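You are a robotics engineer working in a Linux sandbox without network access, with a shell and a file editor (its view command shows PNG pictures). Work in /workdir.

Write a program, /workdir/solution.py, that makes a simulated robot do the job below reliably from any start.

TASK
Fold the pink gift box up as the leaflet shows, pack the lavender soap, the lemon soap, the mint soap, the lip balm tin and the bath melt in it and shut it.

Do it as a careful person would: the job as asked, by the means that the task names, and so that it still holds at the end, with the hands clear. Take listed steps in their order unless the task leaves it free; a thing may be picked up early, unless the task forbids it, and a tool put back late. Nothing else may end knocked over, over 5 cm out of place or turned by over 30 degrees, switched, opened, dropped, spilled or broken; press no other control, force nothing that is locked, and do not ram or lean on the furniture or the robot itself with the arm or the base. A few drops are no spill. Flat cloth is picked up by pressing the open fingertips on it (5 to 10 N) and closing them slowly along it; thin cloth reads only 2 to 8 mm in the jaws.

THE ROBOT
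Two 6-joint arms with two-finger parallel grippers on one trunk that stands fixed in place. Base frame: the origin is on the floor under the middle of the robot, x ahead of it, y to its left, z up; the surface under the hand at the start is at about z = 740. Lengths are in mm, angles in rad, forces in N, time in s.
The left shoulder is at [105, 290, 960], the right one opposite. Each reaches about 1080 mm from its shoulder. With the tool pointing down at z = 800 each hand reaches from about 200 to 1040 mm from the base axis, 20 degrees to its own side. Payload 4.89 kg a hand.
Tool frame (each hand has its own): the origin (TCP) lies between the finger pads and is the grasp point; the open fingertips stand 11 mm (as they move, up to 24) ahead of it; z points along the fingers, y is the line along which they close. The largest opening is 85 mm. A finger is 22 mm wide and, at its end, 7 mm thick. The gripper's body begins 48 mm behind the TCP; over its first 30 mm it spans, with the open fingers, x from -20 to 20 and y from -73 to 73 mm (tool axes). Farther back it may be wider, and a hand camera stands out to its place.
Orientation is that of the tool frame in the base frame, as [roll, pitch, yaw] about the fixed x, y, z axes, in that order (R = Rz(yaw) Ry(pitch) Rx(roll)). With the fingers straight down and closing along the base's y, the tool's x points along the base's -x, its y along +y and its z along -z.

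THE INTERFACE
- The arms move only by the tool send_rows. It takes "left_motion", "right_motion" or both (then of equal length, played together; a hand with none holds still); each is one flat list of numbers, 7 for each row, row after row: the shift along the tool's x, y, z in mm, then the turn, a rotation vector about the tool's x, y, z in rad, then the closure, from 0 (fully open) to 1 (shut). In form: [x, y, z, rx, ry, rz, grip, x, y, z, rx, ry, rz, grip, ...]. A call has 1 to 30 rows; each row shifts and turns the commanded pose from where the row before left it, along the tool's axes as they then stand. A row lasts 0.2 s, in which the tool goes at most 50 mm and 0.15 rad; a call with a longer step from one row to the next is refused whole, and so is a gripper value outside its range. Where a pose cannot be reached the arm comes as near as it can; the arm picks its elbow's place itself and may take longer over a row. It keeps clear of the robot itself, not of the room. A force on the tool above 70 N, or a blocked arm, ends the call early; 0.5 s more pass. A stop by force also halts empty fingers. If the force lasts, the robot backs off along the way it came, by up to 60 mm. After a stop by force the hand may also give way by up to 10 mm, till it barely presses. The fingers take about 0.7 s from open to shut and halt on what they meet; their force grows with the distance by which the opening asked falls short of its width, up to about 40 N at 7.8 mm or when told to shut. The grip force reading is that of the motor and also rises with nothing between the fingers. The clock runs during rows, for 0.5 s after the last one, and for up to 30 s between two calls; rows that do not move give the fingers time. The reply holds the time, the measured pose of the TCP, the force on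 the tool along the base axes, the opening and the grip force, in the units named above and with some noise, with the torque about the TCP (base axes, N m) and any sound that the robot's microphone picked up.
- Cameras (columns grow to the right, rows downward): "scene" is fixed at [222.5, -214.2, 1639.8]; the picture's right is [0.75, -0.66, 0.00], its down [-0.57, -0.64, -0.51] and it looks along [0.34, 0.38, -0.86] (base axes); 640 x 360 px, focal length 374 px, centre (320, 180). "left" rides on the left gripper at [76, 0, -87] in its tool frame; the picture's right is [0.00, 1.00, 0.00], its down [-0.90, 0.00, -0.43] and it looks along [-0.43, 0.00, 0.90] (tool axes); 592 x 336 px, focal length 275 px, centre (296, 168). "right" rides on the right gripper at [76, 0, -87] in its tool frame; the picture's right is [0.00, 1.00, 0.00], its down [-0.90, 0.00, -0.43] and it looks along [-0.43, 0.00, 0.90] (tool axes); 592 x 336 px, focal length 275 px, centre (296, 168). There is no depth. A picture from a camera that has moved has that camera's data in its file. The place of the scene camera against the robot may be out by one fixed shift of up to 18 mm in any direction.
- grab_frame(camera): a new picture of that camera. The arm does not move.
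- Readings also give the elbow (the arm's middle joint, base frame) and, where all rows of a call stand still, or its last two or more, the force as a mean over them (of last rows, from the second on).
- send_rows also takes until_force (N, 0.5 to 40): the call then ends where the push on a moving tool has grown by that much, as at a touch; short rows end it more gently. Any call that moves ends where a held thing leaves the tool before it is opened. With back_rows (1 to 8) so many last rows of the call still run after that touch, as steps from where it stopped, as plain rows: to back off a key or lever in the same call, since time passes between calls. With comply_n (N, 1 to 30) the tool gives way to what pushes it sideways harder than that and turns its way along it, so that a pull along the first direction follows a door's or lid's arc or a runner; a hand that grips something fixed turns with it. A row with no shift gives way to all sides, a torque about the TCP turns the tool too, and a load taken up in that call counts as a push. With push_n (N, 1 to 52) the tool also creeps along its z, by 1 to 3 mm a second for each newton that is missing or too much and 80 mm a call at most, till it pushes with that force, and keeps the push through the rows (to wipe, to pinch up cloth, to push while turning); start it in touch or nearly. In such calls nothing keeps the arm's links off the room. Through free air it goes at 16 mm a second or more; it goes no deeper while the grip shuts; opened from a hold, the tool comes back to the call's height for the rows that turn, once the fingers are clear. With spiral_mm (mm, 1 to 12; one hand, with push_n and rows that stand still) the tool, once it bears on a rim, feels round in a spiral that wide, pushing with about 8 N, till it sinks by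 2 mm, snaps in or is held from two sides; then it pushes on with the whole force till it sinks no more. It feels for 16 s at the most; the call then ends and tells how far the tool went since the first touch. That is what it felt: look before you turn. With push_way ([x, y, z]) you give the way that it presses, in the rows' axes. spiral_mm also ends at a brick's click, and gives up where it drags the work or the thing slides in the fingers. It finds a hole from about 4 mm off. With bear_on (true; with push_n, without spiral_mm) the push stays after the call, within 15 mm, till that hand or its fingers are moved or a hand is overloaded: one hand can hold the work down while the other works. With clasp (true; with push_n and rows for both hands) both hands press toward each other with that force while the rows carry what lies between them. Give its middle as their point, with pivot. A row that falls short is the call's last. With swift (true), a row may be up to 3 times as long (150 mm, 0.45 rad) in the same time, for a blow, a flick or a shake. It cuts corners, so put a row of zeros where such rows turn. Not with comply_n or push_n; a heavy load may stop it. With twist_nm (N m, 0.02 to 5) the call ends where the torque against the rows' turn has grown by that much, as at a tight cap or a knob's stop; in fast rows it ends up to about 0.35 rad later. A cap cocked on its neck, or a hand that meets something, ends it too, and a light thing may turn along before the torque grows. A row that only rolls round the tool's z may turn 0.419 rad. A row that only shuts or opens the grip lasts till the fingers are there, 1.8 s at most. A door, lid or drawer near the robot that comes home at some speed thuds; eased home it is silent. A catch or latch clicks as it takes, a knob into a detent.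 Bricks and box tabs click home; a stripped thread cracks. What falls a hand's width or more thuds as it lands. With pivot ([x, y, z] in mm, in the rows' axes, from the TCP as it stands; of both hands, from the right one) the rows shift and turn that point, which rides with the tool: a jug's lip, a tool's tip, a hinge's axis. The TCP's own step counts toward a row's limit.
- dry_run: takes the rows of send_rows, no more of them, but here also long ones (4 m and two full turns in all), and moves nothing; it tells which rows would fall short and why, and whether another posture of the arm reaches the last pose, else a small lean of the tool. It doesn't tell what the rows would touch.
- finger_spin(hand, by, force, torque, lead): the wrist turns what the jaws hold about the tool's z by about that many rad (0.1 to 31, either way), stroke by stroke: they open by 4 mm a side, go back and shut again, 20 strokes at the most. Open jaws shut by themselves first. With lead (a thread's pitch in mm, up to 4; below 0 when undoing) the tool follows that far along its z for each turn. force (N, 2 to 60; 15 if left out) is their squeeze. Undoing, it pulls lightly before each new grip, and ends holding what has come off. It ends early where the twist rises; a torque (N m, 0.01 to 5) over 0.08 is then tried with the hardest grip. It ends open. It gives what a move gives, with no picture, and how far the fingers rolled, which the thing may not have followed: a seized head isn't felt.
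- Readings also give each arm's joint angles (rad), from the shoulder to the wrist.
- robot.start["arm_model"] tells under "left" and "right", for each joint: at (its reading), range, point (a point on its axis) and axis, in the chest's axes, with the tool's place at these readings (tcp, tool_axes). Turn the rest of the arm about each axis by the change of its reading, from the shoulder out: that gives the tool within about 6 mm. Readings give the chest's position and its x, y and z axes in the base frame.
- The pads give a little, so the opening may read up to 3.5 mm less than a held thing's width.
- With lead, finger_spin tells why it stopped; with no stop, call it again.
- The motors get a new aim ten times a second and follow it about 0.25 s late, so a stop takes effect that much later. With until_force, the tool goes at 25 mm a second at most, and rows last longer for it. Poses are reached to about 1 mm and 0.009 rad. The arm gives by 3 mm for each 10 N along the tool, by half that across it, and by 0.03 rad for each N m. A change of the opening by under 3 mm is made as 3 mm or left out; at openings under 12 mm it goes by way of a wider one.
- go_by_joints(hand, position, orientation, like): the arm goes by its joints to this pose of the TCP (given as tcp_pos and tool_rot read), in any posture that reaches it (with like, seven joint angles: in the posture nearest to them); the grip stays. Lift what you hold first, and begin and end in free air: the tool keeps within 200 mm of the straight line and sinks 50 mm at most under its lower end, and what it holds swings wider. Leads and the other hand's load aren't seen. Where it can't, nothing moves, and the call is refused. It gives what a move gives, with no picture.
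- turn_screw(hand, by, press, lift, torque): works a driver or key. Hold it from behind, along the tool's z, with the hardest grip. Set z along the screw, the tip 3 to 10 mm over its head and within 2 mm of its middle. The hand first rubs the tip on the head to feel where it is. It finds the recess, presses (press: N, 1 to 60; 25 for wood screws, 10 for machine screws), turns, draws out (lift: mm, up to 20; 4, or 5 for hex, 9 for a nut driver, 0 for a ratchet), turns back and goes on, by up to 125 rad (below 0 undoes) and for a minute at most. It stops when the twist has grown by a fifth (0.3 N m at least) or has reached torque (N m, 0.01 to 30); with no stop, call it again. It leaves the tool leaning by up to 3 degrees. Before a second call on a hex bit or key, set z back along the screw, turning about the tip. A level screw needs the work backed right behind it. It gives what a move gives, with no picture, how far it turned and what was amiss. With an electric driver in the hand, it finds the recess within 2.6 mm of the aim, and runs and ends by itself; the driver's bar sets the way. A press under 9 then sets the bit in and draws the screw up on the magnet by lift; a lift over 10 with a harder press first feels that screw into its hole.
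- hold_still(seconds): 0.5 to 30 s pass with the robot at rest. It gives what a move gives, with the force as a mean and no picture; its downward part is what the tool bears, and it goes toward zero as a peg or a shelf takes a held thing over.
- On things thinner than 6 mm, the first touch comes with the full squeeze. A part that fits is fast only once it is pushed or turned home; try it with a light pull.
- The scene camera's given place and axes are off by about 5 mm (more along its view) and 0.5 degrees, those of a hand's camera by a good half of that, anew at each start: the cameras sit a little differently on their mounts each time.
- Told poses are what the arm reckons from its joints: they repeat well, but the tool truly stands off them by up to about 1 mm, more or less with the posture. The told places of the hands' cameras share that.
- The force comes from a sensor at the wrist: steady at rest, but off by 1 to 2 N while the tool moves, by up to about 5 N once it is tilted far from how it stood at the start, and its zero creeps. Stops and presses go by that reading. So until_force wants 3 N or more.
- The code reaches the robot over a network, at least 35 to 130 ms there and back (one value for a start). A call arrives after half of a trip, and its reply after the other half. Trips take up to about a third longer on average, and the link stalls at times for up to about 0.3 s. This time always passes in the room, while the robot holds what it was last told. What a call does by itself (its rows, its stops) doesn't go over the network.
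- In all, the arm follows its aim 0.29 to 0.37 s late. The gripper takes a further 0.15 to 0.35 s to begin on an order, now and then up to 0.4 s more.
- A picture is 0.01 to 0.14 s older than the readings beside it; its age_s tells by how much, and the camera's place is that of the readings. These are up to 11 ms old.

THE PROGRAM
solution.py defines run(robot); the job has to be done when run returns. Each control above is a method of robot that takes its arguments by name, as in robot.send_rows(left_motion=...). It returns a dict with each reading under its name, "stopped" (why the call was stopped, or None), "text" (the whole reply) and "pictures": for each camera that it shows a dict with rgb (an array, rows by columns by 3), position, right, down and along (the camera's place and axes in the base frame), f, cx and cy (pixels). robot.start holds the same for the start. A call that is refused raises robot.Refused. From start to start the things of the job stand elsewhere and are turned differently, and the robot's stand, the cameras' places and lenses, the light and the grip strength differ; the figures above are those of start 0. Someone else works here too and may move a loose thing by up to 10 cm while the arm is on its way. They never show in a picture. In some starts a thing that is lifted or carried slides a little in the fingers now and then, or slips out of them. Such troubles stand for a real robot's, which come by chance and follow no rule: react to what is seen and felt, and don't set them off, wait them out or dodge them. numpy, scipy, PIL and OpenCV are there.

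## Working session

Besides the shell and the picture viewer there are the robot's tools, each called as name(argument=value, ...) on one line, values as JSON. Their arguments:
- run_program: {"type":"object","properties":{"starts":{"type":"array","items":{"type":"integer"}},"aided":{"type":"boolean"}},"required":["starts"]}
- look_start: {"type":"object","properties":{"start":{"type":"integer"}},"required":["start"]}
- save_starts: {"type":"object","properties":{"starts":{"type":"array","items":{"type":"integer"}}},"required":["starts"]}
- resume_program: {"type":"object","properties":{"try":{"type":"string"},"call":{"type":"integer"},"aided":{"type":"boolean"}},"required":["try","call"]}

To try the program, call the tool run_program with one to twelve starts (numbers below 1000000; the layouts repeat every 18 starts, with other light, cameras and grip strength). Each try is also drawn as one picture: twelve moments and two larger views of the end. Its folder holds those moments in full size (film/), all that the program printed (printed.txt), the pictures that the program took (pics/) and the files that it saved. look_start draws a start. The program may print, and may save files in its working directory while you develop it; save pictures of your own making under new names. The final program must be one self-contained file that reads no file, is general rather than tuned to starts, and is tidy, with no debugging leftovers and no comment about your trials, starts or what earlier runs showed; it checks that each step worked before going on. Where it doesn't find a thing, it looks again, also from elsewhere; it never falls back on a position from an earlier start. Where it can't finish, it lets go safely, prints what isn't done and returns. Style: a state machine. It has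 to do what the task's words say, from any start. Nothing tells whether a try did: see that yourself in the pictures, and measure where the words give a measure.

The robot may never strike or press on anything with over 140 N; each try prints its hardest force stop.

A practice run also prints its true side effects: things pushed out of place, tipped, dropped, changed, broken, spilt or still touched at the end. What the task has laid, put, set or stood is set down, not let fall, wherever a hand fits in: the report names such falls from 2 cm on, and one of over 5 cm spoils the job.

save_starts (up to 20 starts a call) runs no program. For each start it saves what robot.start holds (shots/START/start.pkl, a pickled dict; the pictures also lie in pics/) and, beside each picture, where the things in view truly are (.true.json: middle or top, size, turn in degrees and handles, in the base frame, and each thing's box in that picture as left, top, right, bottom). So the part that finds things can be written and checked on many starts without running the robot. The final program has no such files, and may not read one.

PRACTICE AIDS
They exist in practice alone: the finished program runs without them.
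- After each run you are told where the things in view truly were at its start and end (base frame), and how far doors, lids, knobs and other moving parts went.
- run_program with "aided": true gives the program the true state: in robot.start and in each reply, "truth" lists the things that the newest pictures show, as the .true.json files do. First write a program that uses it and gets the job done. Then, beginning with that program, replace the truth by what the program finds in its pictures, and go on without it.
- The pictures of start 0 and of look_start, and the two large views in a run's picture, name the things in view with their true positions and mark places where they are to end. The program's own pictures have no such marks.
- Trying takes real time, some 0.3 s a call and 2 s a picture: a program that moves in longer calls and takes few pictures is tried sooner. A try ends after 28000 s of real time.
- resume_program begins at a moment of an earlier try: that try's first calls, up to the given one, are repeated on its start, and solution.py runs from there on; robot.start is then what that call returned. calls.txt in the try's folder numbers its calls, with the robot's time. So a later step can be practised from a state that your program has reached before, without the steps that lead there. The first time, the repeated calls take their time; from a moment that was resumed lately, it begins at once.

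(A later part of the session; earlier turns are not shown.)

View /workdir/v/a.png

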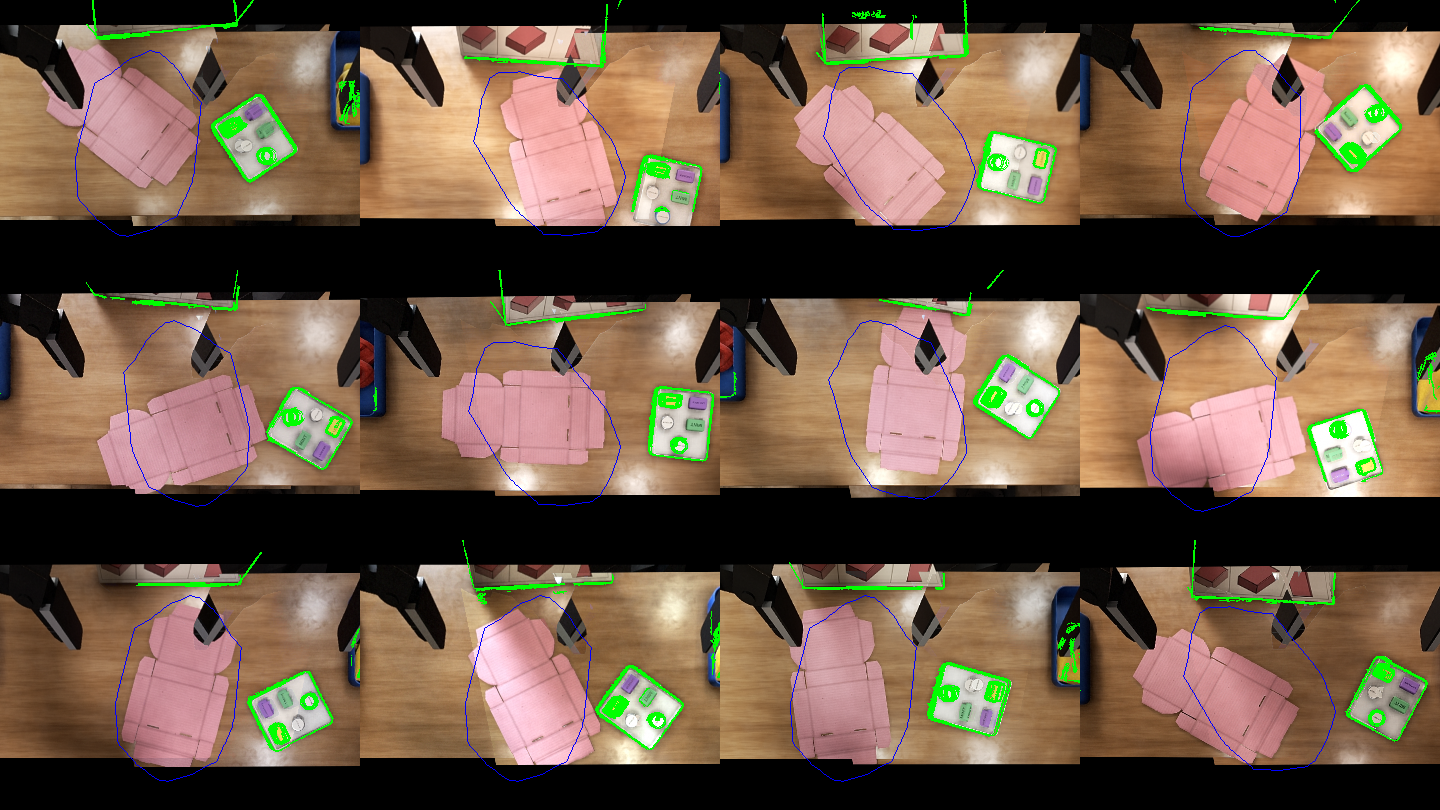

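```bash
cd /workdir && ls && wc -l src/*.py dev.py cfg.py && cat src/a_model.py
```

```text
build.sh
cfg.py
dev.py
e1.py
e2.py
e3.py
e4.py
e5.py
e6.py
e7.py
fake.py
lay.py
lib0.py
lib1.py
lib2.py
mont.py
pics
rec.py
rooms
runs
shots
solution.py
src
st.py
start0
t1.py
t2.py
t3.py
t4.py
v
vis.py
  146 src/a_model.py
  249 src/b_sight.py
  159 src/c_move.py
  662 src/d_job.py
   91 dev.py
    1 cfg.py
 1308 total
"""Fold the pink gift box as its leaflet shows, pack five things in it and shut it.

Lengths are in mm and angles in degrees; heights count from the table top.  The box's own
frame has its origin under the middle of the base, u to its right and v toward its lid.
"""
import re
from collections import namedtuple
from contextlib import suppress
from enum import Enum

import cv2
import numpy as np
from scipy.spatial.transform import Rotation

TABLE_Z = 740.0
HANDS = ('left', 'right')
OTHER = {'left': 'right', 'right': 'left'}
SIGN = {'left': -1, 'right': 1, 'front': -1, 'back': 1}


class Setback(Exception):
    """A step did not work out."""


def require(condition, what_is_wrong):
    if not condition:
        raise Setback(what_is_wrong)


# ---------------------------------------------------------------- geometry

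def vec(*values):
    return np.array(values, float)


UP = vec(0, 0, 1)


def sin(angle):
    return np.sin(np.radians(angle))


def cos(angle):
    return np.cos(np.radians(angle))


def heading(angle):
    """The level unit vector at this angle."""
    return vec(cos(angle), sin(angle), 0)


def rotation(axis, angle):
    return Rotation.from_rotvec(np.radians(angle) * np.asarray(axis, float)).as_matrix()


class Frame:
    """A frame that lies on the table."""

    def __init__(self, x=0.0, y=0.0, yaw=0.0):
        self.origin, self.yaw, self.axes = vec(x, y, 0), yaw, rotation(UP, yaw)

    def outward(self, points):
        return self.origin + np.asarray(points, float) @ self.axes.T

    def inward(self, points):
        return (np.asarray(points, float) - self.origin) @ self.axes


# ---------------------------------------------------------------- the box and its contents

CARD = 3.0
HALF_WIDTH, HALF_DEPTH, WALL = 91.5, 76.5, 48.2
EAR_CREASE, WING_CREASE, FLAP_CREASE = 73.2, 87.0, 267.4
WALL_TOP, LID_LENGTH, WING_DEPTH, FLAP_DEPTH = 6.7, 142.9, 39.0, 39.6

# A panel runs from its crease in the direction `way`; its outline starts and ends at the crease.
Panel = namedtuple('Panel', 'parent crease way outline cut')


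def mirrored(*half):
    return list(half) + [(-u, v) for u, v in reversed(half)]


def blank_panels():
    """The panels of the flat blank, each after the one that it hangs on."""
    panels = {
        'front wall': Panel('base', (0, -76.5), 270, mirrored((91.5, -75), (91.5, -124.7)), False),
        'wall top': Panel('front wall', (0, -124.7), 270, mirrored((91.5, -123.2), (91.5, -131.4)), False),
        'inner wall': Panel('wall top', (0, -131.4), 270, mirrored(
            (89, -129.9), (87, -178), (65, -178), (64, -181.5), (33, -181.5), (32, -178)), True),
        'back wall': Panel('base', (0, 76.5), 90, mirrored((91.5, 75), (91.5, 124.5)), False),
        'lid': Panel('back wall', (0, 124.5), 90, mirrored((88, 123), (88, 267.4)), False),
        'flap': Panel('lid', (0, 267.4), 90, mirrored((83, 265.9), (81, 280), (69, 307.5)), True),
    }
    side = (90, -73.2), (139.7, -73.2), (139.7, 73.2), (90, 73.2)
    wing = (85.5, 129.5), (95, 131), (103, 136.5), (112, 145.5), (121, 158), (127, 173), (127, 246), (85.5, 261)
    for hand in HANDS:
        s, way = SIGN[hand], 90 - 90 * SIGN[hand]
        panels[f'{hand} side'] = Panel('base', (s * HALF_WIDTH, 0), way, [(s * u, v) for u, v in side], True)
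        panels[f'{hand} wing'] = Panel('lid', (s * WING_CREASE, 0), way, [(s * u, v) for u, v in wing], True)
        for end, tip in (('front', 133.5), ('back', 129.5)):
            t, ear = SIGN[end], ((92, 71.7), (92, tip), (128, tip), (138, tip - 19), (138, 71.7))
            panels[f'{hand} {end} ear'] = Panel(
                f'{hand} side', (0, t * EAR_CREASE), 90 * t, [(s * u, t * v) for u, v in ear], True)
    return {'base': Panel(None, (0, HALF_DEPTH), 270, mirrored((91.5, 76.5), (91.5, -76.5)), False), **panels}


PANELS = blank_panels()

# `place` is in the box's frame and `spin` is the heading of the hand there; the places leave
# room for the fingers between the things and for the wings and the flap along the walls.
Thing = namedtuple('Thing', 'name width length place spin')
THINGS = (
    Thing('lavender soap', 34, 52, (0, 36), 270),
    Thing('lemon soap', 34, 52, (49, 21), 360),
    Thing('mint soap', 34, 52, (-49, 21), 360),
    Thing('lip balm tin', 40, 40, (33, -26), 270),
    Thing('bath melt', 44, 44, (-33, -26), 270),
)
THING_FOOT, THING_TOP = 4.0, 22.0


def fold_up(shape):
    """The box's faces and upturned cut edges in its own frame, as (corners, normal, is_face).

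    `shape` holds each panel's angle, and 'tipped': 1 where the box rests on its lid, else 0.
    """
    placed, parts = {None: (np.eye(3), np.zeros(3))}, []
    for name, panel in PANELS.items():
        angle = shape[name] if panel.parent else shape['tipped'] * shape['back wall']
        crease = vec(*panel.crease, CARD / 2)
        turn = rotation(heading(panel.way - 90), angle)
        axes, shift = placed[panel.parent]
        axes, shift = placed[name] = axes @ turn, shift + axes @ (crease - turn @ crease)
        corners = np.array([(u, v, CARD / 2) for u, v in panel.outline]) @ axes.T + shift
        half = axes[:, 2] * CARD / 2
        parts += [(corners + half, half, True), (corners - half, -half, True)]
        if panel.cut and abs(axes[2, 2]) < 0.8:
            for a, b in zip(corners, corners[1:]):
                out = np.cross(b - a, axes[:, 2]) / np.linalg.norm(b - a)
                out *= np.sign(out @ (a - corners.mean(0)))
                if out[2] > 0.5:
                    parts.append((np.array([a + half, b + half, b - half, a - half]), out, False))
    return sorted(parts, key=lambda part: part[0][:, 2].mean())
```

```bash
cd /workdir && cat src/b_sight.py
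```

```text
# ---------------------------------------------------------------- seeing

MAP_ORIGIN, MAP_CELL, MAP_SHAPE = vec(150, -600), 3.0, (300, 500)


def blur(image, sigma):
    return cv2.GaussianBlur(image, (0, 0), sigma)


def grow(mask, radius):
    disc = cv2.getStructuringElement(cv2.MORPH_ELLIPSE, (2 * radius + 1, 2 * radius + 1))
    return cv2.dilate(mask.astype(np.uint8), disc) > 0


def gradient(image):
    """The change from one cell to the next, along rows and along columns."""
    return cv2.Sobel(image, cv2.CV_32F, 0, 1) / 8, cv2.Sobel(image, cv2.CV_32F, 1, 0) / 8


class View:
    """A picture from a hand's camera, with the colour measures that the finders use."""

    def __init__(self, hand, picture, fingers):
        self.hand = hand
        self.origin = np.array(picture['position'], float) - TABLE_Z * UP
        self.axes = np.array([picture[axis] for axis in ('right', 'down', 'along')], float)
        self.focus, self.centre = picture['f'], vec(picture['cx'], picture['cy'])
        rgb = blur(np.asarray(picture['rgb'])[..., :3].astype(np.float32), 0.7)
        red, green, blue = np.log(rgb + 8).transpose(2, 0, 1)
        value = rgb.max(2)
        self.known = (~grow(value < 0.24 * np.percentile(value, 70), 2)).astype(np.float32)
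        for corners in fingers:
            seen = (corners - self.origin) @ self.axes.T
            hull = cv2.convexHull(np.int32(self.centre + self.focus * seen[:, :2] / seen[:, 2:]))
            cv2.fillConvexPoly(self.known, hull, 0)
        self.light, self.warmth = green, red - blue
        magenta = red + blue - 2 * green
        plain = magenta[(self.known > 0) & (magenta > -0.35) & (magenta < 0.2)]
        self.magenta = magenta - (np.median(plain) if plain.size else 0)
        # Glare pales the card, so its edge is set halfway between the colours on either side.
        card, rest = self.level(self.magenta > 0.2, 0.45), self.level(self.magenta < 0.2, 0.0)
        self.pink = np.clip(0.5 + (self.magenta - (card + rest) / 2) / (0.7 * (card - rest)), 0, 1)

    def level(self, mask, usual):
        """The mean magenta of the mask's inside near each pixel."""
        weight = self.known * ~grow(~mask, 2)
        return (blur(weight * np.clip(self.magenta, -0.15, 0.8), 5) + 0.01 * usual) / (blur(weight, 5) + 0.01)


class Sight:
    """Finds the box and the things.  `state` holds the box's pose and shape, and for each camera
    how it sits on its mount: a shift along and a turn about its three axes."""

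    POSE = ('x', 'y', 'yaw')
    MOUNTS = tuple((hand, index) for hand in HANDS for index in range(6))

    def __init__(self):
        self.state = dict.fromkeys((*self.POSE, *PANELS, 'tipped', *self.MOUNTS), 0.0)

    def frame(self):
        return Frame(*(self.state[key] for key in self.POSE))

    def camera(self, view, state=None):
        mount = vec(*((state or self.state)[view.hand, index] for index in range(6)))
        return view.origin + mount[:3] @ view.axes, rotation(mount[3:], 1) @ view.axes

    def project(self, view, points, state=None):
        origin, axes = self.camera(view, state)
        seen = (points - origin) @ axes.T
        return view.centre - 0.5 + view.focus * seen[..., :2] / np.maximum(seen[..., 2:], 20)

    def from_above(self, view, image, height, origin=MAP_ORIGIN, cell=MAP_CELL, shape=MAP_SHAPE):
        """`image` laid on a level plane, rows running along x and columns along y."""
        x, y = np.indices(shape) * cell + origin[:, None, None]
        pixels = self.project(view, np.dstack([x, y, np.full(shape, height)])).astype(np.float32)
        return cv2.remap(image, pixels[..., 0], pixels[..., 1], cv2.INTER_LINEAR)

    # The box: its model is drawn as a camera would see it and matched with the pink pixels.

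    def draw(self, view, state, parts, fine=3):
        frame = Frame(*(state[key] for key in self.POSE))
        eye = frame.inward(self.camera(view, state)[0])
        parts = [part for part in parts if (eye - part[0][0]) @ part[1] > 0]
        pixels = self.project(view, frame.outward(np.vstack([part[0] for part in parts])), state)
        pixels = np.round(((pixels + 0.5) * fine - 0.5) * 16).astype(np.int32)
        canvas = np.zeros(np.array(view.pink.shape) * fine, np.uint8)
        for polygon, part in zip(np.split(pixels, np.cumsum([len(part[0]) for part in parts])), parts):
            cv2.fillPoly(canvas, [polygon], 255 * part[2], shift=4)
        return cv2.resize(canvas, view.pink.shape[::-1], interpolation=cv2.INTER_AREA) / np.float32(255)

    def misfit(self, views, state, sigma):
        parts, thin = fold_up(state), max(1, int(sigma))
        return np.concatenate([
            blur((self.draw(view, state, parts) - view.pink) * view.known, sigma)[::thin, ::thin].ravel()
            for view in views]) * thin * sigma ** 0.5 / 4

    def refine(self, views, keys, sigmas):
        """Gauss-Newton steps on these parts of the state, one for each blur."""
        def scale(key):
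            if key in self.MOUNTS:
                return (1.0, 3.0) if key[1] < 3 else (0.15, 0.3)
            return {'x': (1, 100), 'y': (1, 100), 'yaw': (0.3, 30)}.get(key, (1.0, 8.0))

        steps, spreads = np.array([scale(key) for key in keys], float).T
        start = vec(*(self.state[key] for key in keys))
        for sigma in sigmas:
            now = vec(*(self.state[key] for key in keys))
            misfit = self.misfit(views, self.state, sigma)
            slopes = np.array([
                (self.misfit(views, {**self.state, key: self.state[key] + step}, sigma) - misfit) / step
                for key, step in zip(keys, steps * max(0.5, sigma / 3))], np.float32)
            now -= np.linalg.solve(slopes @ slopes.T + np.diag(spreads ** -2),
                                   slopes @ misfit + (now - start) / spreads ** 2)
            self.state.update(zip(keys, now))

    def choose(self, views, shapes):
        """Take on that one of these partial shapes which fits best."""
        costs = [np.square(self.misfit(views, {**self.state, **shape}, 1.5)).sum() for shape in shapes]
        self.state.update(shapes[int(np.argmin(costs))])

    def agreement(self, views):
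        """How well the model's outline lies on the pink one: 1 at best, 0 by chance."""
        parts, right, count = [part for part in fold_up(self.state) if part[2]], 0, 0
        for view in views:
            inside = self.draw(view, self.state, parts) > 0.5
            band = grow(inside, 6) & grow(~inside, 6) & (view.known > 0)
            right += (inside == (view.pink > 0.5))[band].sum()
            count += band.sum()
        return 2 * right / count - 1 if count > 1500 else 0.0

    def search(self, views, choices=()):
        """Look for the box's ground plan all over the table.  True where it is found."""
        faces = [part[0] for part in fold_up(self.state) if part[2]]
        seen = sum(self.from_above(view, (view.pink - 0.5) * view.known, CARD) for view in views)
        seen = cv2.copyMakeBorder(np.clip(seen, -0.5, 0.5), *[115] * 4, cv2.BORDER_CONSTANT)
        best = -np.inf
        for yaw in range(-225, 135, 4):
            plan = np.zeros((231, 231), np.uint8)
            for face in faces:
                cells = (face @ rotation(UP, yaw).T)[:, 1::-1] / MAP_CELL + 115
                cv2.fillPoly(plan, [np.round(cells).astype(np.int32)], 1)
            scores = cv2.matchTemplate(seen, 2 * plan.astype(np.float32) - grow(plan, 8), cv2.TM_CCORR)
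            if scores.max() > best:
                best = scores.max()
                x, y = MAP_ORIGIN + MAP_CELL * np.array(np.unravel_index(scores.argmax(), scores.shape))
                self.state.update(x=x, y=y, yaw=yaw)
        return self.track(views, choices)

    def track(self, views, choices=()):
        """Fit the box's pose, and its shape among each of `choices`.  True where it fits."""
        loose = [key for key in PANELS if any(key in shapes[0] for shapes in choices)]
        self.refine(views, self.POSE, (8, 5, 3, 2))
        for shapes in choices:
            self.choose(views, shapes)
        self.refine(views, (*self.POSE, *loose), (3, 2, 1, 1))
        return self.agreement(views) > 0.6

    def calibrate(self, views):
        """Fit the cameras' mounts to views of the box from several sides."""
        self.refine(views, self.POSE + self.MOUNTS, (5, 3, 2, 1, 1, 1))
        return self.agreement(views) > 0.7

    def room(self, views):
        """A map of the distance from anything on the table that is not pink."""
        edges = np.zeros(MAP_SHAPE, bool)
        for view in views:
            sharp = (np.hypot(*gradient(view.warmth)) > 0.055) & ~grow((view.pink > 0.5) | (view.known == 0), 4)
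            _, labels, stats, _ = cv2.connectedComponentsWithStats(sharp.astype(np.uint8))
            sharp &= (stats[:, cv2.CC_STAT_AREA] > 60)[labels]
            edges |= self.from_above(view, sharp.astype(np.float32), 8.0) > 0.5
        edges[:int((325 - MAP_ORIGIN[0]) / MAP_CELL)] = False  # the table's own front edge
        return cv2.distanceTransform((~edges).astype(np.uint8), cv2.DIST_L2, 5) * MAP_CELL

    # The things.

    def find(self, view, thing, near, radius):
        """Where the thing lies within `radius` of `near`, as (x, y, yaw), or None."""
        origin, shape = vec(*near[:2]) - radius - 40, (int(2 * radius) + 80,) * 2

        def above(image):
            return self.from_above(view, image, THING_TOP, origin, 1.0, shape)

        if thing.length == thing.width:
            found = self.find_round(thing, above(view.light), above(view.warmth), above(view.known))
            return None if found is None else vec(*(origin + found), 0)
        return self.find_soap(view, thing, above, origin)

    def find_soap(self, view, thing, above, origin):
        magenta, warmth = above(view.magenta), above(view.warmth)
        colour = {'lavender soap': (magenta > 0.35) & (warmth < 0.12),
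                  'lemon soap': (magenta < -0.3) & (warmth > 0.65),
                  'mint soap': (magenta < -0.3) & (warmth < 0.65)}[thing.name]
        colour = cv2.morphologyEx((colour & (above(view.known) > 0.5)).astype(np.uint8), cv2.MORPH_OPEN, np.ones((5, 5)))
        eye = self.camera(view)[0]
        best, found = 0.3, None
        for contour in cv2.findContours(colour, cv2.RETR_EXTERNAL, cv2.CHAIN_APPROX_NONE)[0]:
            blob = contour[:, 0, ::-1] + origin
            if len(blob) < 80:
                continue
            # The blob takes in the side that faces the camera; the top face is what remains
            # when the blob's corners are shifted by as much as the foot seems to be.
            middle = (blob.max(0) + blob.min(0)) / 2
            foot = (eye[:2] - middle) * (THING_TOP - THING_FOOT - 3) / (eye[2] - THING_FOOT)
            yaws = np.arange(0, 180, 1.0)
            along, across = np.array([cos(yaws), sin(yaws)]), np.array([-sin(yaws), cos(yaws)])
            length, width = (np.ptp(blob @ axis, axis=0) - abs(foot @ axis) for axis in (along, across))
            i = int(np.argmin(np.where(length > width, length * width, np.inf)))
            error = abs(length[i] / thing.length - 1) + abs(width[i] / thing.width - 1)
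            if error < best:
                axes = np.array([along[:, i], across[:, i]])
                spans = blob @ axes.T
                best, found = error, vec(*((spans.max(0) + spans.min(0)) / 2 @ axes - foot / 2), yaws[i])
        return found

    @staticmethod
    def find_round(thing, light, warmth, known):
        """The cell in the middle of a white label with a darker rim, blue on the bath melt."""
        x, y = np.indices((51, 51), np.float32) - 25
        radius = np.hypot(x, y) + 1e-6
        label = 0.425 * thing.width

        def ring(at):
            weights = np.exp(-0.5 * (radius - at) ** 2)
            return weights / weights.sum()

        dx, dy = gradient(light)
        weight = (known > 0.99) / (np.hypot(dx, dy) + 0.03).astype(np.float32)
        score = -sum(cv2.filter2D(change * weight, -1, ring(label) * axis / radius) for change, axis in ((dx, x), (dy, y)))
        bluer = cv2.filter2D(warmth, -1, ring(12) - ring(20.5)) > 0.3
        score = score * (bluer == (thing.name == 'bath melt'))
        if score.max() < 0.4:
            return None
        peak = (score > 0.9 * score.max()) & grow(score == score.max(), 3)
        return np.argwhere(peak).mean(0)

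    def free_heading(self, view, thing, spot):
        """The heading of the hand at which the fingers find the most room beside a round thing."""
        light = self.from_above(view, view.light, THING_TOP - 8, spot[:2] - 70, 1.0, (141, 141))
        edges = np.minimum(np.hypot(*gradient(blur(light, 1))), 0.08) ** 2
        x, y = np.indices(edges.shape) - 70

        def crowding(angle):
            along, across = abs(x * cos(angle) + y * sin(angle)), abs(y * cos(angle) - x * sin(angle))
            beside = across - thing.width / 2
            return (edges * np.clip(26 - beside, 0, 8))[(along < 16) & (beside > 5)].sum()

        return min(range(0, 180, 10), key=crowding)
```

```bash
cd /workdir && cat src/c_move.py
```

```text
# ---------------------------------------------------------------- moving

FULL_OPENING, ROW_TIME, ROWS_A_CALL = 85.0, 0.2, 30
STIFFNESS = vec(4, 4, 3)  # newtons for each mm that a hand gives way
LEAST_SPIN = {'left': -8, 'right': 48}  # each wrist is kept within one turn from this heading
POINTING_DOWN = np.diag([1.0, -1.0, -1.0])
UPRIGHT = (0, 0)
# Points of the tool: the end of the shut fingers, and its edges away from and toward the camera.
TIP, TOE, HEEL = vec(0, 0, 24), vec(-11, 0, 24), vec(11, 0, 24)

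Aim = namedtuple('Aim', 'position axes opening')


def attitude(spin, lean):
    """The tool's axes: its camera side heads for `spin`, its wrist leans by the level vector `lean`."""
    return rotation((-lean[1], lean[0], 0), 1) @ rotation(UP, spin) @ POINTING_DOWN


def spin_and_lean(axes):
    back = -axes[:, 2]
    level = np.hypot(*back[:2])
    lean = back[:2] / max(level, 1e-9) * np.degrees(np.arctan2(level, back[2]))
    x = (attitude(0, lean) @ POINTING_DOWN).T @ axes[:, 0]
    return np.degrees(np.arctan2(x[1], x[0])), lean


def turn_between(start, end):
    """The rotation vector from one aim to another, in radians about the tool's axes."""
    return Rotation.from_matrix(start.axes.T @ end.axes).as_rotvec()


def part_way(start, end, share):
    return Aim(start.position + share * (end.position - start.position),
               start.axes @ Rotation.from_rotvec(share * turn_between(start, end)).as_matrix(), end.opening)


class Way:
    """A path for one hand, told by where a point of its tool goes in a frame."""

    def __init__(self, arms, hand, frame, point):
        self.arms, self.hand, self.frame, self.point = arms, hand, frame, vec(*point)
        self.aims = [arms.aim[hand]]

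    def end(self):
        return self.frame.inward(self.aims[-1].position + self.aims[-1].axes @ self.point)

    def to(self, goal=None, spin=None, lean=None, opening=None, step=45):
        """Go straight there, by at most `step` a row.  What is left out stays as it is."""
        start, (start_spin, start_lean) = self.end(), spin_and_lean(self.frame.axes.T @ self.aims[-1].axes)
        least = LEAST_SPIN[self.hand] - self.frame.yaw
        start_spin = (start_spin - least) % 360 + least
        shift = np.zeros(3) if goal is None else vec(*goal) - start
        twist = 0 if spin is None else (spin - least) % 360 + least - start_spin
        tilt = np.zeros(2) if lean is None else vec(*lean[:2]) - start_lean
        opening = self.aims[-1].opening if opening is None else opening
        length, turn = np.linalg.norm(shift), np.radians(abs(twist) + np.linalg.norm(tilt))
        count = int(np.ceil(max(1, length / step, turn / 0.14, (length + turn * np.linalg.norm(self.point)) / 48)))
        for share in np.arange(1, count + 1) / count:
            axes = self.frame.axes @ attitude(start_spin + share * twist, start_lean + share * tilt)
            self.aims.append(Aim(self.frame.outward(start + share * shift) - axes @ self.point, axes, opening))
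        return self

    def through(self, goals, step=45):
        for goal in goals:
            self.to(goal, step=step)
        return self

    def up_to(self, height):
        u, v, z = self.end()
        return self.to((u, v, max(z, height)))

    def wait(self, seconds=ROW_TIME):
        self.aims += self.aims[-1:] * round(seconds / ROW_TIME)
        return self

    def grip(self, opening):
        return self.to(opening=opening).wait(0.6)

    def go(self, **options):
        return self.arms.play(self, **options)


class Arms:
    """Plays ways on the robot.  `aim` is where each hand is meant to be, `sent` where the robot
    takes it to be commanded; the two part when a call is stopped."""

    def __init__(self, robot):
        self.robot, self.reading, self.clicks = robot, robot.start, 0
        self.shoulder = {hand: vec(*robot.start['arm_model'][hand]['point'][0][:2]) for hand in HANDS}
        self.aim = {hand: Aim(*self.pose(hand), min(self.width(hand), FULL_OPENING)) for hand in HANDS}
        self.sent = dict(self.aim)

    def pose(self, hand):
        return (vec(*self.reading[f'{hand}_tcp_pos']) - TABLE_Z * UP,
                Rotation.from_euler('xyz', self.reading[f'{hand}_tool_rot']).as_matrix())

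    def force(self, hand):
        return vec(*self.reading[f'{hand}_ft_force'])

    def width(self, hand):
        return self.reading[f'{hand}_width']

    def measured(self, hand):
        return Aim(*self.pose(hand), self.aim[hand].opening)

    def accept_pose(self, hand):
        self.aim[hand] = self.sent[hand] = self.measured(hand)

    def overreach(self, hand, points):
        """How far these places of the wrist lie outside the ring that the arm reaches with ease."""
        distance = np.linalg.norm(np.asarray(points)[..., :2] - self.shoulder[hand], axis=-1)
        return np.maximum(distance - 885, 0) + np.maximum(320 - distance, 0)

    def rows(self, hand, aims):
        numbers = []
        for aim in aims:
            last, self.sent[hand] = self.sent[hand], aim
            numbers += [*last.axes.T @ (aim.position - last.position), *turn_between(last, aim),
                        np.clip(1 - aim.opening / FULL_OPENING, 0, 1)]
        return [float(number) for number in numbers]

    def play(self, *ways, carrying=False, **options):
        """Move the hands along their ways together.  True where they ended early, at a touch."""
        count = max(len(way.aims) for way in ways)
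        pending = {way.hand: (way.aims + way.aims[-1:] * count)[1:count] for way in ways}
        self.aim.update({hand: aims[-1] for hand, aims in pending.items()})
        while any(pending.values()):
            motions = {f'{hand}_motion': self.rows(hand, aims[:ROWS_A_CALL]) for hand, aims in pending.items()}
            self.reading = self.robot.send_rows(**motions, **options)
            self.clicks += self.reading['text'].count('click')
            stop = self.reading['stopped']
            if not stop:
                pending = {hand: aims[ROWS_A_CALL:] for hand, aims in pending.items()}
            elif 'left the tool' in stop and not carrying:
                pending = self.resumed(pending, int(re.search(r'row (\d+)', stop)[1]))
            else:
                require('changed by as much' in stop, stop.split(';')[0])
                for way in ways:
                    self.accept_pose(way.hand)
                return True
        return False

    def resumed(self, pending, row):
        """What remains after a stop in this row, led into from where both hands now stand."""
        count, remaining = len(next(iter(pending.values()))), {}
        for hand in HANDS:
            aims = pending.get(hand, [self.aim[hand]] * count)[min(row, count) - 1:]
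            self.sent[hand] = self.measured(hand)
            remaining[hand] = [part_way(self.sent[hand], aims[0], share) for share in (0.25, 0.5, 0.75)] + aims
        return remaining

    def view(self, hand):
        position, axes = self.pose(hand)
        finger = np.array([(x, self.width(hand) / 2 + y, z) for x in (-13, 13)
                           for y, z in ((-2, 13), (10, 13), (-2, -30), (22, -30))])
        fingers = [position + (finger * (1, side, 1)) @ axes.T for side in (-1, 1)]
        return View(hand, self.robot.grab_frame(camera=hand)['pictures'][hand], fingers)
```

```bash
cd /workdir && sed -n 1,340p src/d_job.py
```

```text
# ---------------------------------------------------------------- choosing where to work

TABLE = Frame()
# The room that the blank and the fingers round it take up, in the box's frame.
WORK_AREA = mirrored((15, -215), (85, -180), (150, -130), (178, -20), (178, 20), (163, 220), (126, 250),
                     (70, 310), (15, 345))
# The outermost places of each wrist during the folding, and the headings of the box that suit both.
WRIST_PLACES = {'left': [(-140, -100, 0), (-175, 0, 0), (0, 325, 0)], 'right': [(55, 205, 0), (205, 190, 0)]}
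WORK_YAWS = range(-100, -54, 5)


def along_edges(corners, spacing=12):
    corners = np.asarray(corners, float)[:, :2]
    points = np.vstack([np.linspace(a, b, int(np.linalg.norm(b - a) / spacing) + 1, endpoint=False)
                        for a, b in zip(corners, np.roll(corners, -1, 0))])
    return np.column_stack([points, np.zeros(len(points))])


def clearance(room, points):
    cells = np.round((points[:, :2] - MAP_ORIGIN) / MAP_CELL).astype(int)
    return room[tuple(np.clip(cells, 0, np.array(MAP_SHAPE) - 1).T)].min()


def choose_first_side(arms, room, frame):
    """The side of the blank, and the place along it, where both hands have the most room."""
    def merit(choice):
        hand, v = choice
        s = SIGN[hand]
        finger = frame.outward([(s * u, v + beside, 0) for u in (148, 160, 172) for beside in (-12, 12)])
        strain = arms.overreach(hand, finger).max() + arms.overreach(OTHER[hand], frame.outward((-s * 175, v, 0)))
        crossed = hand == 'left' and frame.yaw > -35
        return min(clearance(room, finger), 20) - strain - abs(v) / 20 - 15 * crossed

    return max(((hand, v) for hand in HANDS for v in range(-50, 51, 25)), key=merit)


def choose_slide(arms, room, pose, ground_plan):
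    """The poses (x, y, yaw) by which the blank slides to where it can be folded; none if it is there."""
    area = along_edges(WORK_AREA)

    def merit(goal):
        frame = Frame(*goal)
        strain = sum(arms.overreach(hand, frame.outward(WRIST_PLACES[hand])).max() for hand in HANDS)
        askew = abs(goal[2] + 72) / 4 + 2 * max(goal[2] - WORK_YAWS[-1], WORK_YAWS[0] - goal[2], 0)
        free = clearance(room, frame.outward(area))
        return (min(free, 15) + min(free, 45) / 2 - strain - askew - abs(goal[0] - 465) / 5
                - np.linalg.norm(goal[:2] - pose[:2]) / 40)

    def leg(start, end):
        count = int(max(np.linalg.norm(end[:2] - start[:2]) / 15, abs(end[2] - start[2]) / 3)) + 1
        return list(np.linspace(start, end, count + 1)[1:])

    def gap(step):
        return clearance(room, Frame(*step).outward(ground_plan))

    goals = [vec(x, y, yaw) for x in range(420, 521, 15) for y in range(60, 331, 15) for yaw in WORK_YAWS]
    needed = min(gap(pose) - MAP_CELL, 12)
    for goal in sorted(goals, key=merit, reverse=True)[:100]:
        if merit(goal) < merit(pose) + 6:
            break
        for aside in (0, 30, 60, 90):
            middle = (pose + goal) / 2 + vec(0, aside, 0)
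            steps = leg(pose, middle) + leg(middle, goal)
            if all(gap(step) >= needed for step in steps):
                return steps
    return []


# ---------------------------------------------------------------- the box as it is folded

def shapes(panels, *angles):
    return [dict(zip(panels, row)) for row in angles]


def angles_of(panel, *angles):
    return [{panel: angle} for angle in angles]


# The shapes that a step can leave behind; the last of each list is the one that is meant.
EAR_SPLAY = -39  # a side that comes up throws its ears outward
SIDE_SHAPES = {hand: shapes((f'{hand} side', f'{hand} front ear', f'{hand} back ear'), (0, 0, 0), (18, 0, 0),
                            (35, 0, 0), (55, -10, -10), (72, -25, -25), (89, 0, 0), (89, EAR_SPLAY, EAR_SPLAY))
               for hand in HANDS}
FRONT_PANELS = ('front wall', 'wall top', 'inner wall')
FRONT_SHAPES = shapes(FRONT_PANELS, (0, 0, 0), (0, 1, 26), (18, 1, 26), (50, 1, 26), (35, 1, 26))
TUCK_SHAPES = shapes(FRONT_PANELS, (35, 1, 26), (45, 15, 50), (52, 32, 72), (68, 45, 90), (90, 80, 99))
TIPPED_SHAPES = shapes(('back wall', 'tipped'), (0, 0), (20, 0), (39, 0), (20, 1), (30, 1), (48, 1), (39, 1))
LID_SHAPES = shapes(('back wall', 'lid', 'flap'), (39, 0, 63), (60, 15, 63), (85, 35, 63), (88, 52, 63),
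                    (90, 65, 70), (90, 75, 90), (90, 83, 90), (90, 91, 90))

# A fold: the middle of its crease, the way that its panel runs and how far, the push that lifts
# the panel, and how far and how long it is bent so that it stays within `rest` when let go.
Fold = namedtuple('Fold', 'crease way depth push angle seconds rest')
FOLDS = {
    'left side': Fold((-HALF_WIDTH, 0), 180, WALL, 28, 170, 4, 78),
    'right side': Fold((HALF_WIDTH, 0), 0, WALL, 28, 170, 4, 78),
    'left wing': Fold((-WING_CREASE, 205), 180, WING_DEPTH, 32, 180, 3, 88),
    'right wing': Fold((WING_CREASE, 205), 0, WING_DEPTH, 32, 180, 3, 88),
    'flap': Fold((0, FLAP_CREASE), 90, FLAP_DEPTH, 32, 125, 2, 48),
}
LIFTED = 14  # from this angle on a fingertip gets under a panel


def front_point(front, top, inner, along, off=1.5):
    """A point `along` the inner wall and `off` its outer face, at these angles of the front's creases."""
    def way(angle):
        return vec(0, -cos(angle), sin(angle))

    last = front + top + inner
    return (vec(0, -HALF_DEPTH, CARD / 2) + WALL * way(front) + WALL_TOP * way(front + top)
            + along * way(last) + off * way(last - 90))


def lid_point(back, lid, along):
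    """A point `along` the lid's outer face, at these angles of the back wall and the lid."""
    def way(angle):
        return vec(0, cos(angle), sin(angle))

    return vec(0, HALF_DEPTH, CARD / 2) + WALL * way(back) + along * way(back + lid) + 1.5 * way(back + lid - 90)


def tipped(point, angle):
    """Where a point of the box's tray goes when the tray is tipped about its back crease."""
    crease = vec(0, HALF_DEPTH, CARD / 2)
    return crease + rotation((-1, 0, 0), angle) @ (vec(*point) - crease)


# ---------------------------------------------------------------- the job

class State(Enum):
    SURVEY = 'finding the blank'
    FIRST_SIDE = 'raising the first side'
    PLACE = 'sliding the blank to a free place'
    SECOND_SIDE = 'raising the second side'
    EARS = 'folding the ears in'
    FRONT_WALL = 'raising the front wall'
    TUCK = 'tucking the inner wall in'
    BACK_WALL = 'folding the back wall'
    LID_PARTS = "folding the lid's wings and flap"
    LOWER = 'standing the box on its base'
    PACK = 'packing the things'
    SHUT = 'shutting the lid'
    DONE = 'done'


ATTEMPTS = 5
PARKING = {'left': (420, 600, 250), 'right': (420, -300, 250)}
BOX_OUTLOOKS = (((520, 300), (500, -130)), ((430, 480), (420, 60)), ((600, 130), (560, -330)))
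THING_OUTLOOKS = ((420, -130), (540, -170), (420, 80), (420, -380), (560, 60), (380, 230))
GRIP_POINT = (0, 0, 21)  # the fingers' end when they hold a thing
GRIP_HEIGHT, OVER_THINGS, OVER_WALLS = 10, 45, 78


class Job:
    """The state machine.  Each state starts from a fresh look at the box, does what is still to be
    done, looks whether it worked, and returns the next state or raises a Setback."""

    def __init__(self, robot):
        self.robot, self.arms, self.sight = robot, Arms(robot), Sight()
        self.shape = self.sight.state
        self.choices = []  # the lists of shapes among which the next look decides
        self.room = self.first_hand = self.in_hand = None
        self.packed = set()

    def run(self):
        state, setbacks = State.SURVEY, 0
        while state is not State.DONE:
            try:
                if setbacks:
                    self.let_go()
                    if state is not State.SURVEY:
                        self.look()
                state, setbacks = getattr(self, state.name.lower())(), 0
            except (Setback, self.robot.Refused) as setback:
                print(f'Setback while {state.value}: {setback}.')
                setbacks += 1
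                if setbacks == ATTEMPTS:
                    return self.give_up(state)
        print('The box is folded, packed and shut.')

    def give_up(self, state):
        with suppress(Setback, self.robot.Refused):
            self.let_go()
        states = list(State)
        print('Not done: ' + '; '.join(left.value for left in states[states.index(state):-1]) + '.')
        missing = [thing.name for thing in THINGS if thing.name not in self.packed]
        print('Not packed: ' + (', '.join(missing) or 'nothing') + '.')

    def let_go(self):
        """Put down what is held and draw both hands back from the work."""
        for hand in HANDS:
            self.arms.accept_pose(hand)
        if self.in_hand:
            self.put_back()
        ways = [self.way(hand).grip(min(self.arms.width(hand) + 10, FULL_OPENING)) for hand in HANDS]
        for way in ways:
            if way.end()[2] < 200:
                way.to(way.end() - 50 * way.frame.axes.T @ way.aims[-1].axes[:, 2], step=25)
        self.arms.play(*(way.up_to(200) for way in ways))

    # Looking.

    def way(self, hand, point=TIP, frame=None):
        return Way(self.arms, hand, frame or self.sight.frame(), point)

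    def where(self, hand, point=TIP):
        position, axes = self.arms.pose(hand)
        return self.sight.frame().inward(position + axes @ point)

    def force(self, hand):
        return self.arms.force(hand) @ self.sight.frame().axes

    def park(self, hand):
        self.way(hand, frame=TABLE).up_to(200).to(PARKING[hand], 180, UPRIGHT).go()

    def views_from(self, *ways):
        """Move there, let the hands come to rest, and take a picture with each."""
        self.arms.play(*(way.wait(0.4) for way in ways))
        for way in ways:
            if np.linalg.norm(self.arms.pose(way.hand)[0] - way.aims[-1].position) > 2:
                self.arms.accept_pose(way.hand)
        return [self.arms.view(way.hand) for way in ways]

    def views_of_box(self):
        """Both hands stand back, high over the box's sides, and look at it."""
        box = self.sight.frame()
        middle = box.outward((0, 150 if self.shape['tipped'] else 30, 0))
        yaw = np.clip(box.yaw, WORK_YAWS[0], WORK_YAWS[-1])
        reach = middle[:2] + 110 * heading(yaw)[:2] - self.arms.shoulder['right']
        frame = Frame(*(middle[:2] - reach * max(0, 1 - 830 / np.linalg.norm(reach))), yaw)
        return self.views_from(*(
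            self.way(hand, frame=frame).up_to(100).to((SIGN[hand] * 110, 0, 220), 90 - 90 * SIGN[hand], UPRIGHT)
            .to(opening=FULL_OPENING) for hand in HANDS))

    def search_for_box(self):
        for places in BOX_OUTLOOKS:
            views = self.views_from(*(
                self.way(hand, frame=TABLE).up_to(220).to((*place, 330), 180, (15, 0), FULL_OPENING)
                for hand, place in zip(HANDS, places)))
            if self.sight.search(views, self.choices):
                return views
        raise Setback('the box is nowhere to be seen')

    def look(self):
        """Bring the box's pose and shape up to date."""
        views = self.views_of_box()
        if not self.sight.track(views, self.choices):
            self.search_for_box()
            views = self.views_of_box()
            require(self.sight.track(views, self.choices), 'the box does not look as it should')
        return views

    def expect(self, *choices):
        self.choices = choices
        for options in choices:
            self.shape.update(options[-1])

    # Working the card.

    def hold(self, hand, u, v, way, force=45, lean=30, above=80):
        """Press the card on the table with shut fingers, the hand leaning toward `way`."""
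        path = self.way(hand, HEEL).to((u, v, above), way, lean * heading(way), 0)
        path.through((u, v, z) for z in (6, 4, 2, 0, 3 - force / 5, 3 - force / 3)).wait().go()
        missing = force * UP - self.force(hand)
        self.way(hand, HEEL).to(vec(u, v, 3 - force / 3) - missing / STIFFNESS).go()
        require(self.force(hand)[2] > force / 2 and self.where(hand, HEEL)[2] < 8, 'the card is not held down')

    def toward_lid(self):
        """The heading nearest to the lid's that the left wrist reaches with ease."""
        return max(110, 28 - self.shape['yaw'])

    def pry(self, hand, crease, way, depth, push, point=TOE, top=50, ramp=0):
        """Lift a flat panel: a fingertip pushes its edge toward the crease and takes it up by friction.

        The push builds up over the first `ramp` degrees.  Returns the crease as it was felt.
        """
        out = heading(way)
        self.way(hand, point).to(crease + (depth + 8) * out + 3 * UP).to(crease + (depth + 7) * out - 0.8 * UP).go()
        require(self.where(hand, point)[2] < 1.5, 'the finger came down on something')
        for beyond in (3, 6):
            self.way(hand, point).to(crease + (depth - beyond) * out - 0.8 * UP, step=2).wait().go()
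            if self.force(hand) @ out > 5.5:
                break
        else:
            raise Setback("the panel's edge was not felt")
        edge = self.where(hand, point)
        crease = crease + out * ((edge - crease) @ out - depth) + (edge[2] - 0.3) * UP

        def arc(angle, inward):
            return crease + (depth - inward) * (cos(angle) * out + sin(angle) * UP)

        full = push / 3
        lifting = [arc(angle, 3 + (full - 3) * angle / ramp if angle < ramp else full)
                   for angle in (0, *range(0, 20, 2), *range(20, top + 1, 4))]
        self.way(hand, point).through(lifting).go()
        easing = [arc(share * top, inward) for share, inward in ((0.8, full), (0.6, full), (0.45, 0), (0.4, -8))]
        self.way(hand, point).through(easing).to(crease + (depth + 8) * out + 6 * UP).go()
        return crease + 1.8 * UP

    def fold(self, hand, name, angle_now, along=0):
        """Get a finger under a panel and bend it well past where it is to stay."""
        fold = FOLDS[name]
        out, crease = heading(fold.way), vec(fold.crease[0], fold.crease[1] + along, 0)
        point, spin = (HEEL, fold.way + 180) if name == 'flap' else (TOE, fold.way)
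        beside = crease + (fold.depth + 9) * out
        self.way(hand, point).to(beside + 80 * UP, spin, UPRIGHT, 0).go()
        if angle_now < LIFTED:
            crease = self.pry(hand, crease, fold.way, fold.depth, fold.push, point)
        else:
            crease = crease + CARD / 2 * UP
            self.way(hand, point).to(beside + 6 * UP).go()

        def arc(angle, radius):
            return crease + radius * (cos(angle) * out + sin(angle) * UP)

        def on_panel(angle):
            return arc(angle, fold.depth - 12) + CARD / 2 * (sin(angle) * out - cos(angle) * UP)

        path = self.way(hand, point).through(arc(angle, fold.depth - 4) - 10 * UP for angle in (18, 26, 34, 44, 56))
        path.through(map(on_panel, np.linspace(75, fold.angle, 9))).wait(fold.seconds + ROW_TIME).go()
        path = self.way(hand, point).through(map(on_panel, np.linspace(fold.angle, 60, 6)[1:]))
        path.to(crease + 25 * out + 75 * UP).go()

    def raise_side(self, hand, along=0):
        name = f'{hand} side'
        angle = self.shape[name]
        if angle < FOLDS[name].rest:
            self.expect(SIDE_SHAPES[hand])
            self.way(hand).to((SIGN[hand] * 170, along, 150), FOLDS[name].way, UPRIGHT, 0).go()
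            self.hold(OTHER[hand], -SIGN[hand] * 25, along, FOLDS[name].way + 180)
            self.fold(hand, name, angle, along)
            self.look()
        require(self.shape[name] >= FOLDS[name].rest, f'the {name} does not stand')

    def fold_ear(self, hand, end):
        """Sweep an ear round its upright crease until it almost lies on the side wall."""
        s, t = SIGN[hand], SIGN[end]

        def behind(angle, gap=0):
            way, face = vec(-s * sin(angle), t * cos(angle), 0), vec(s * cos(angle), t * sin(angle), 0)
```

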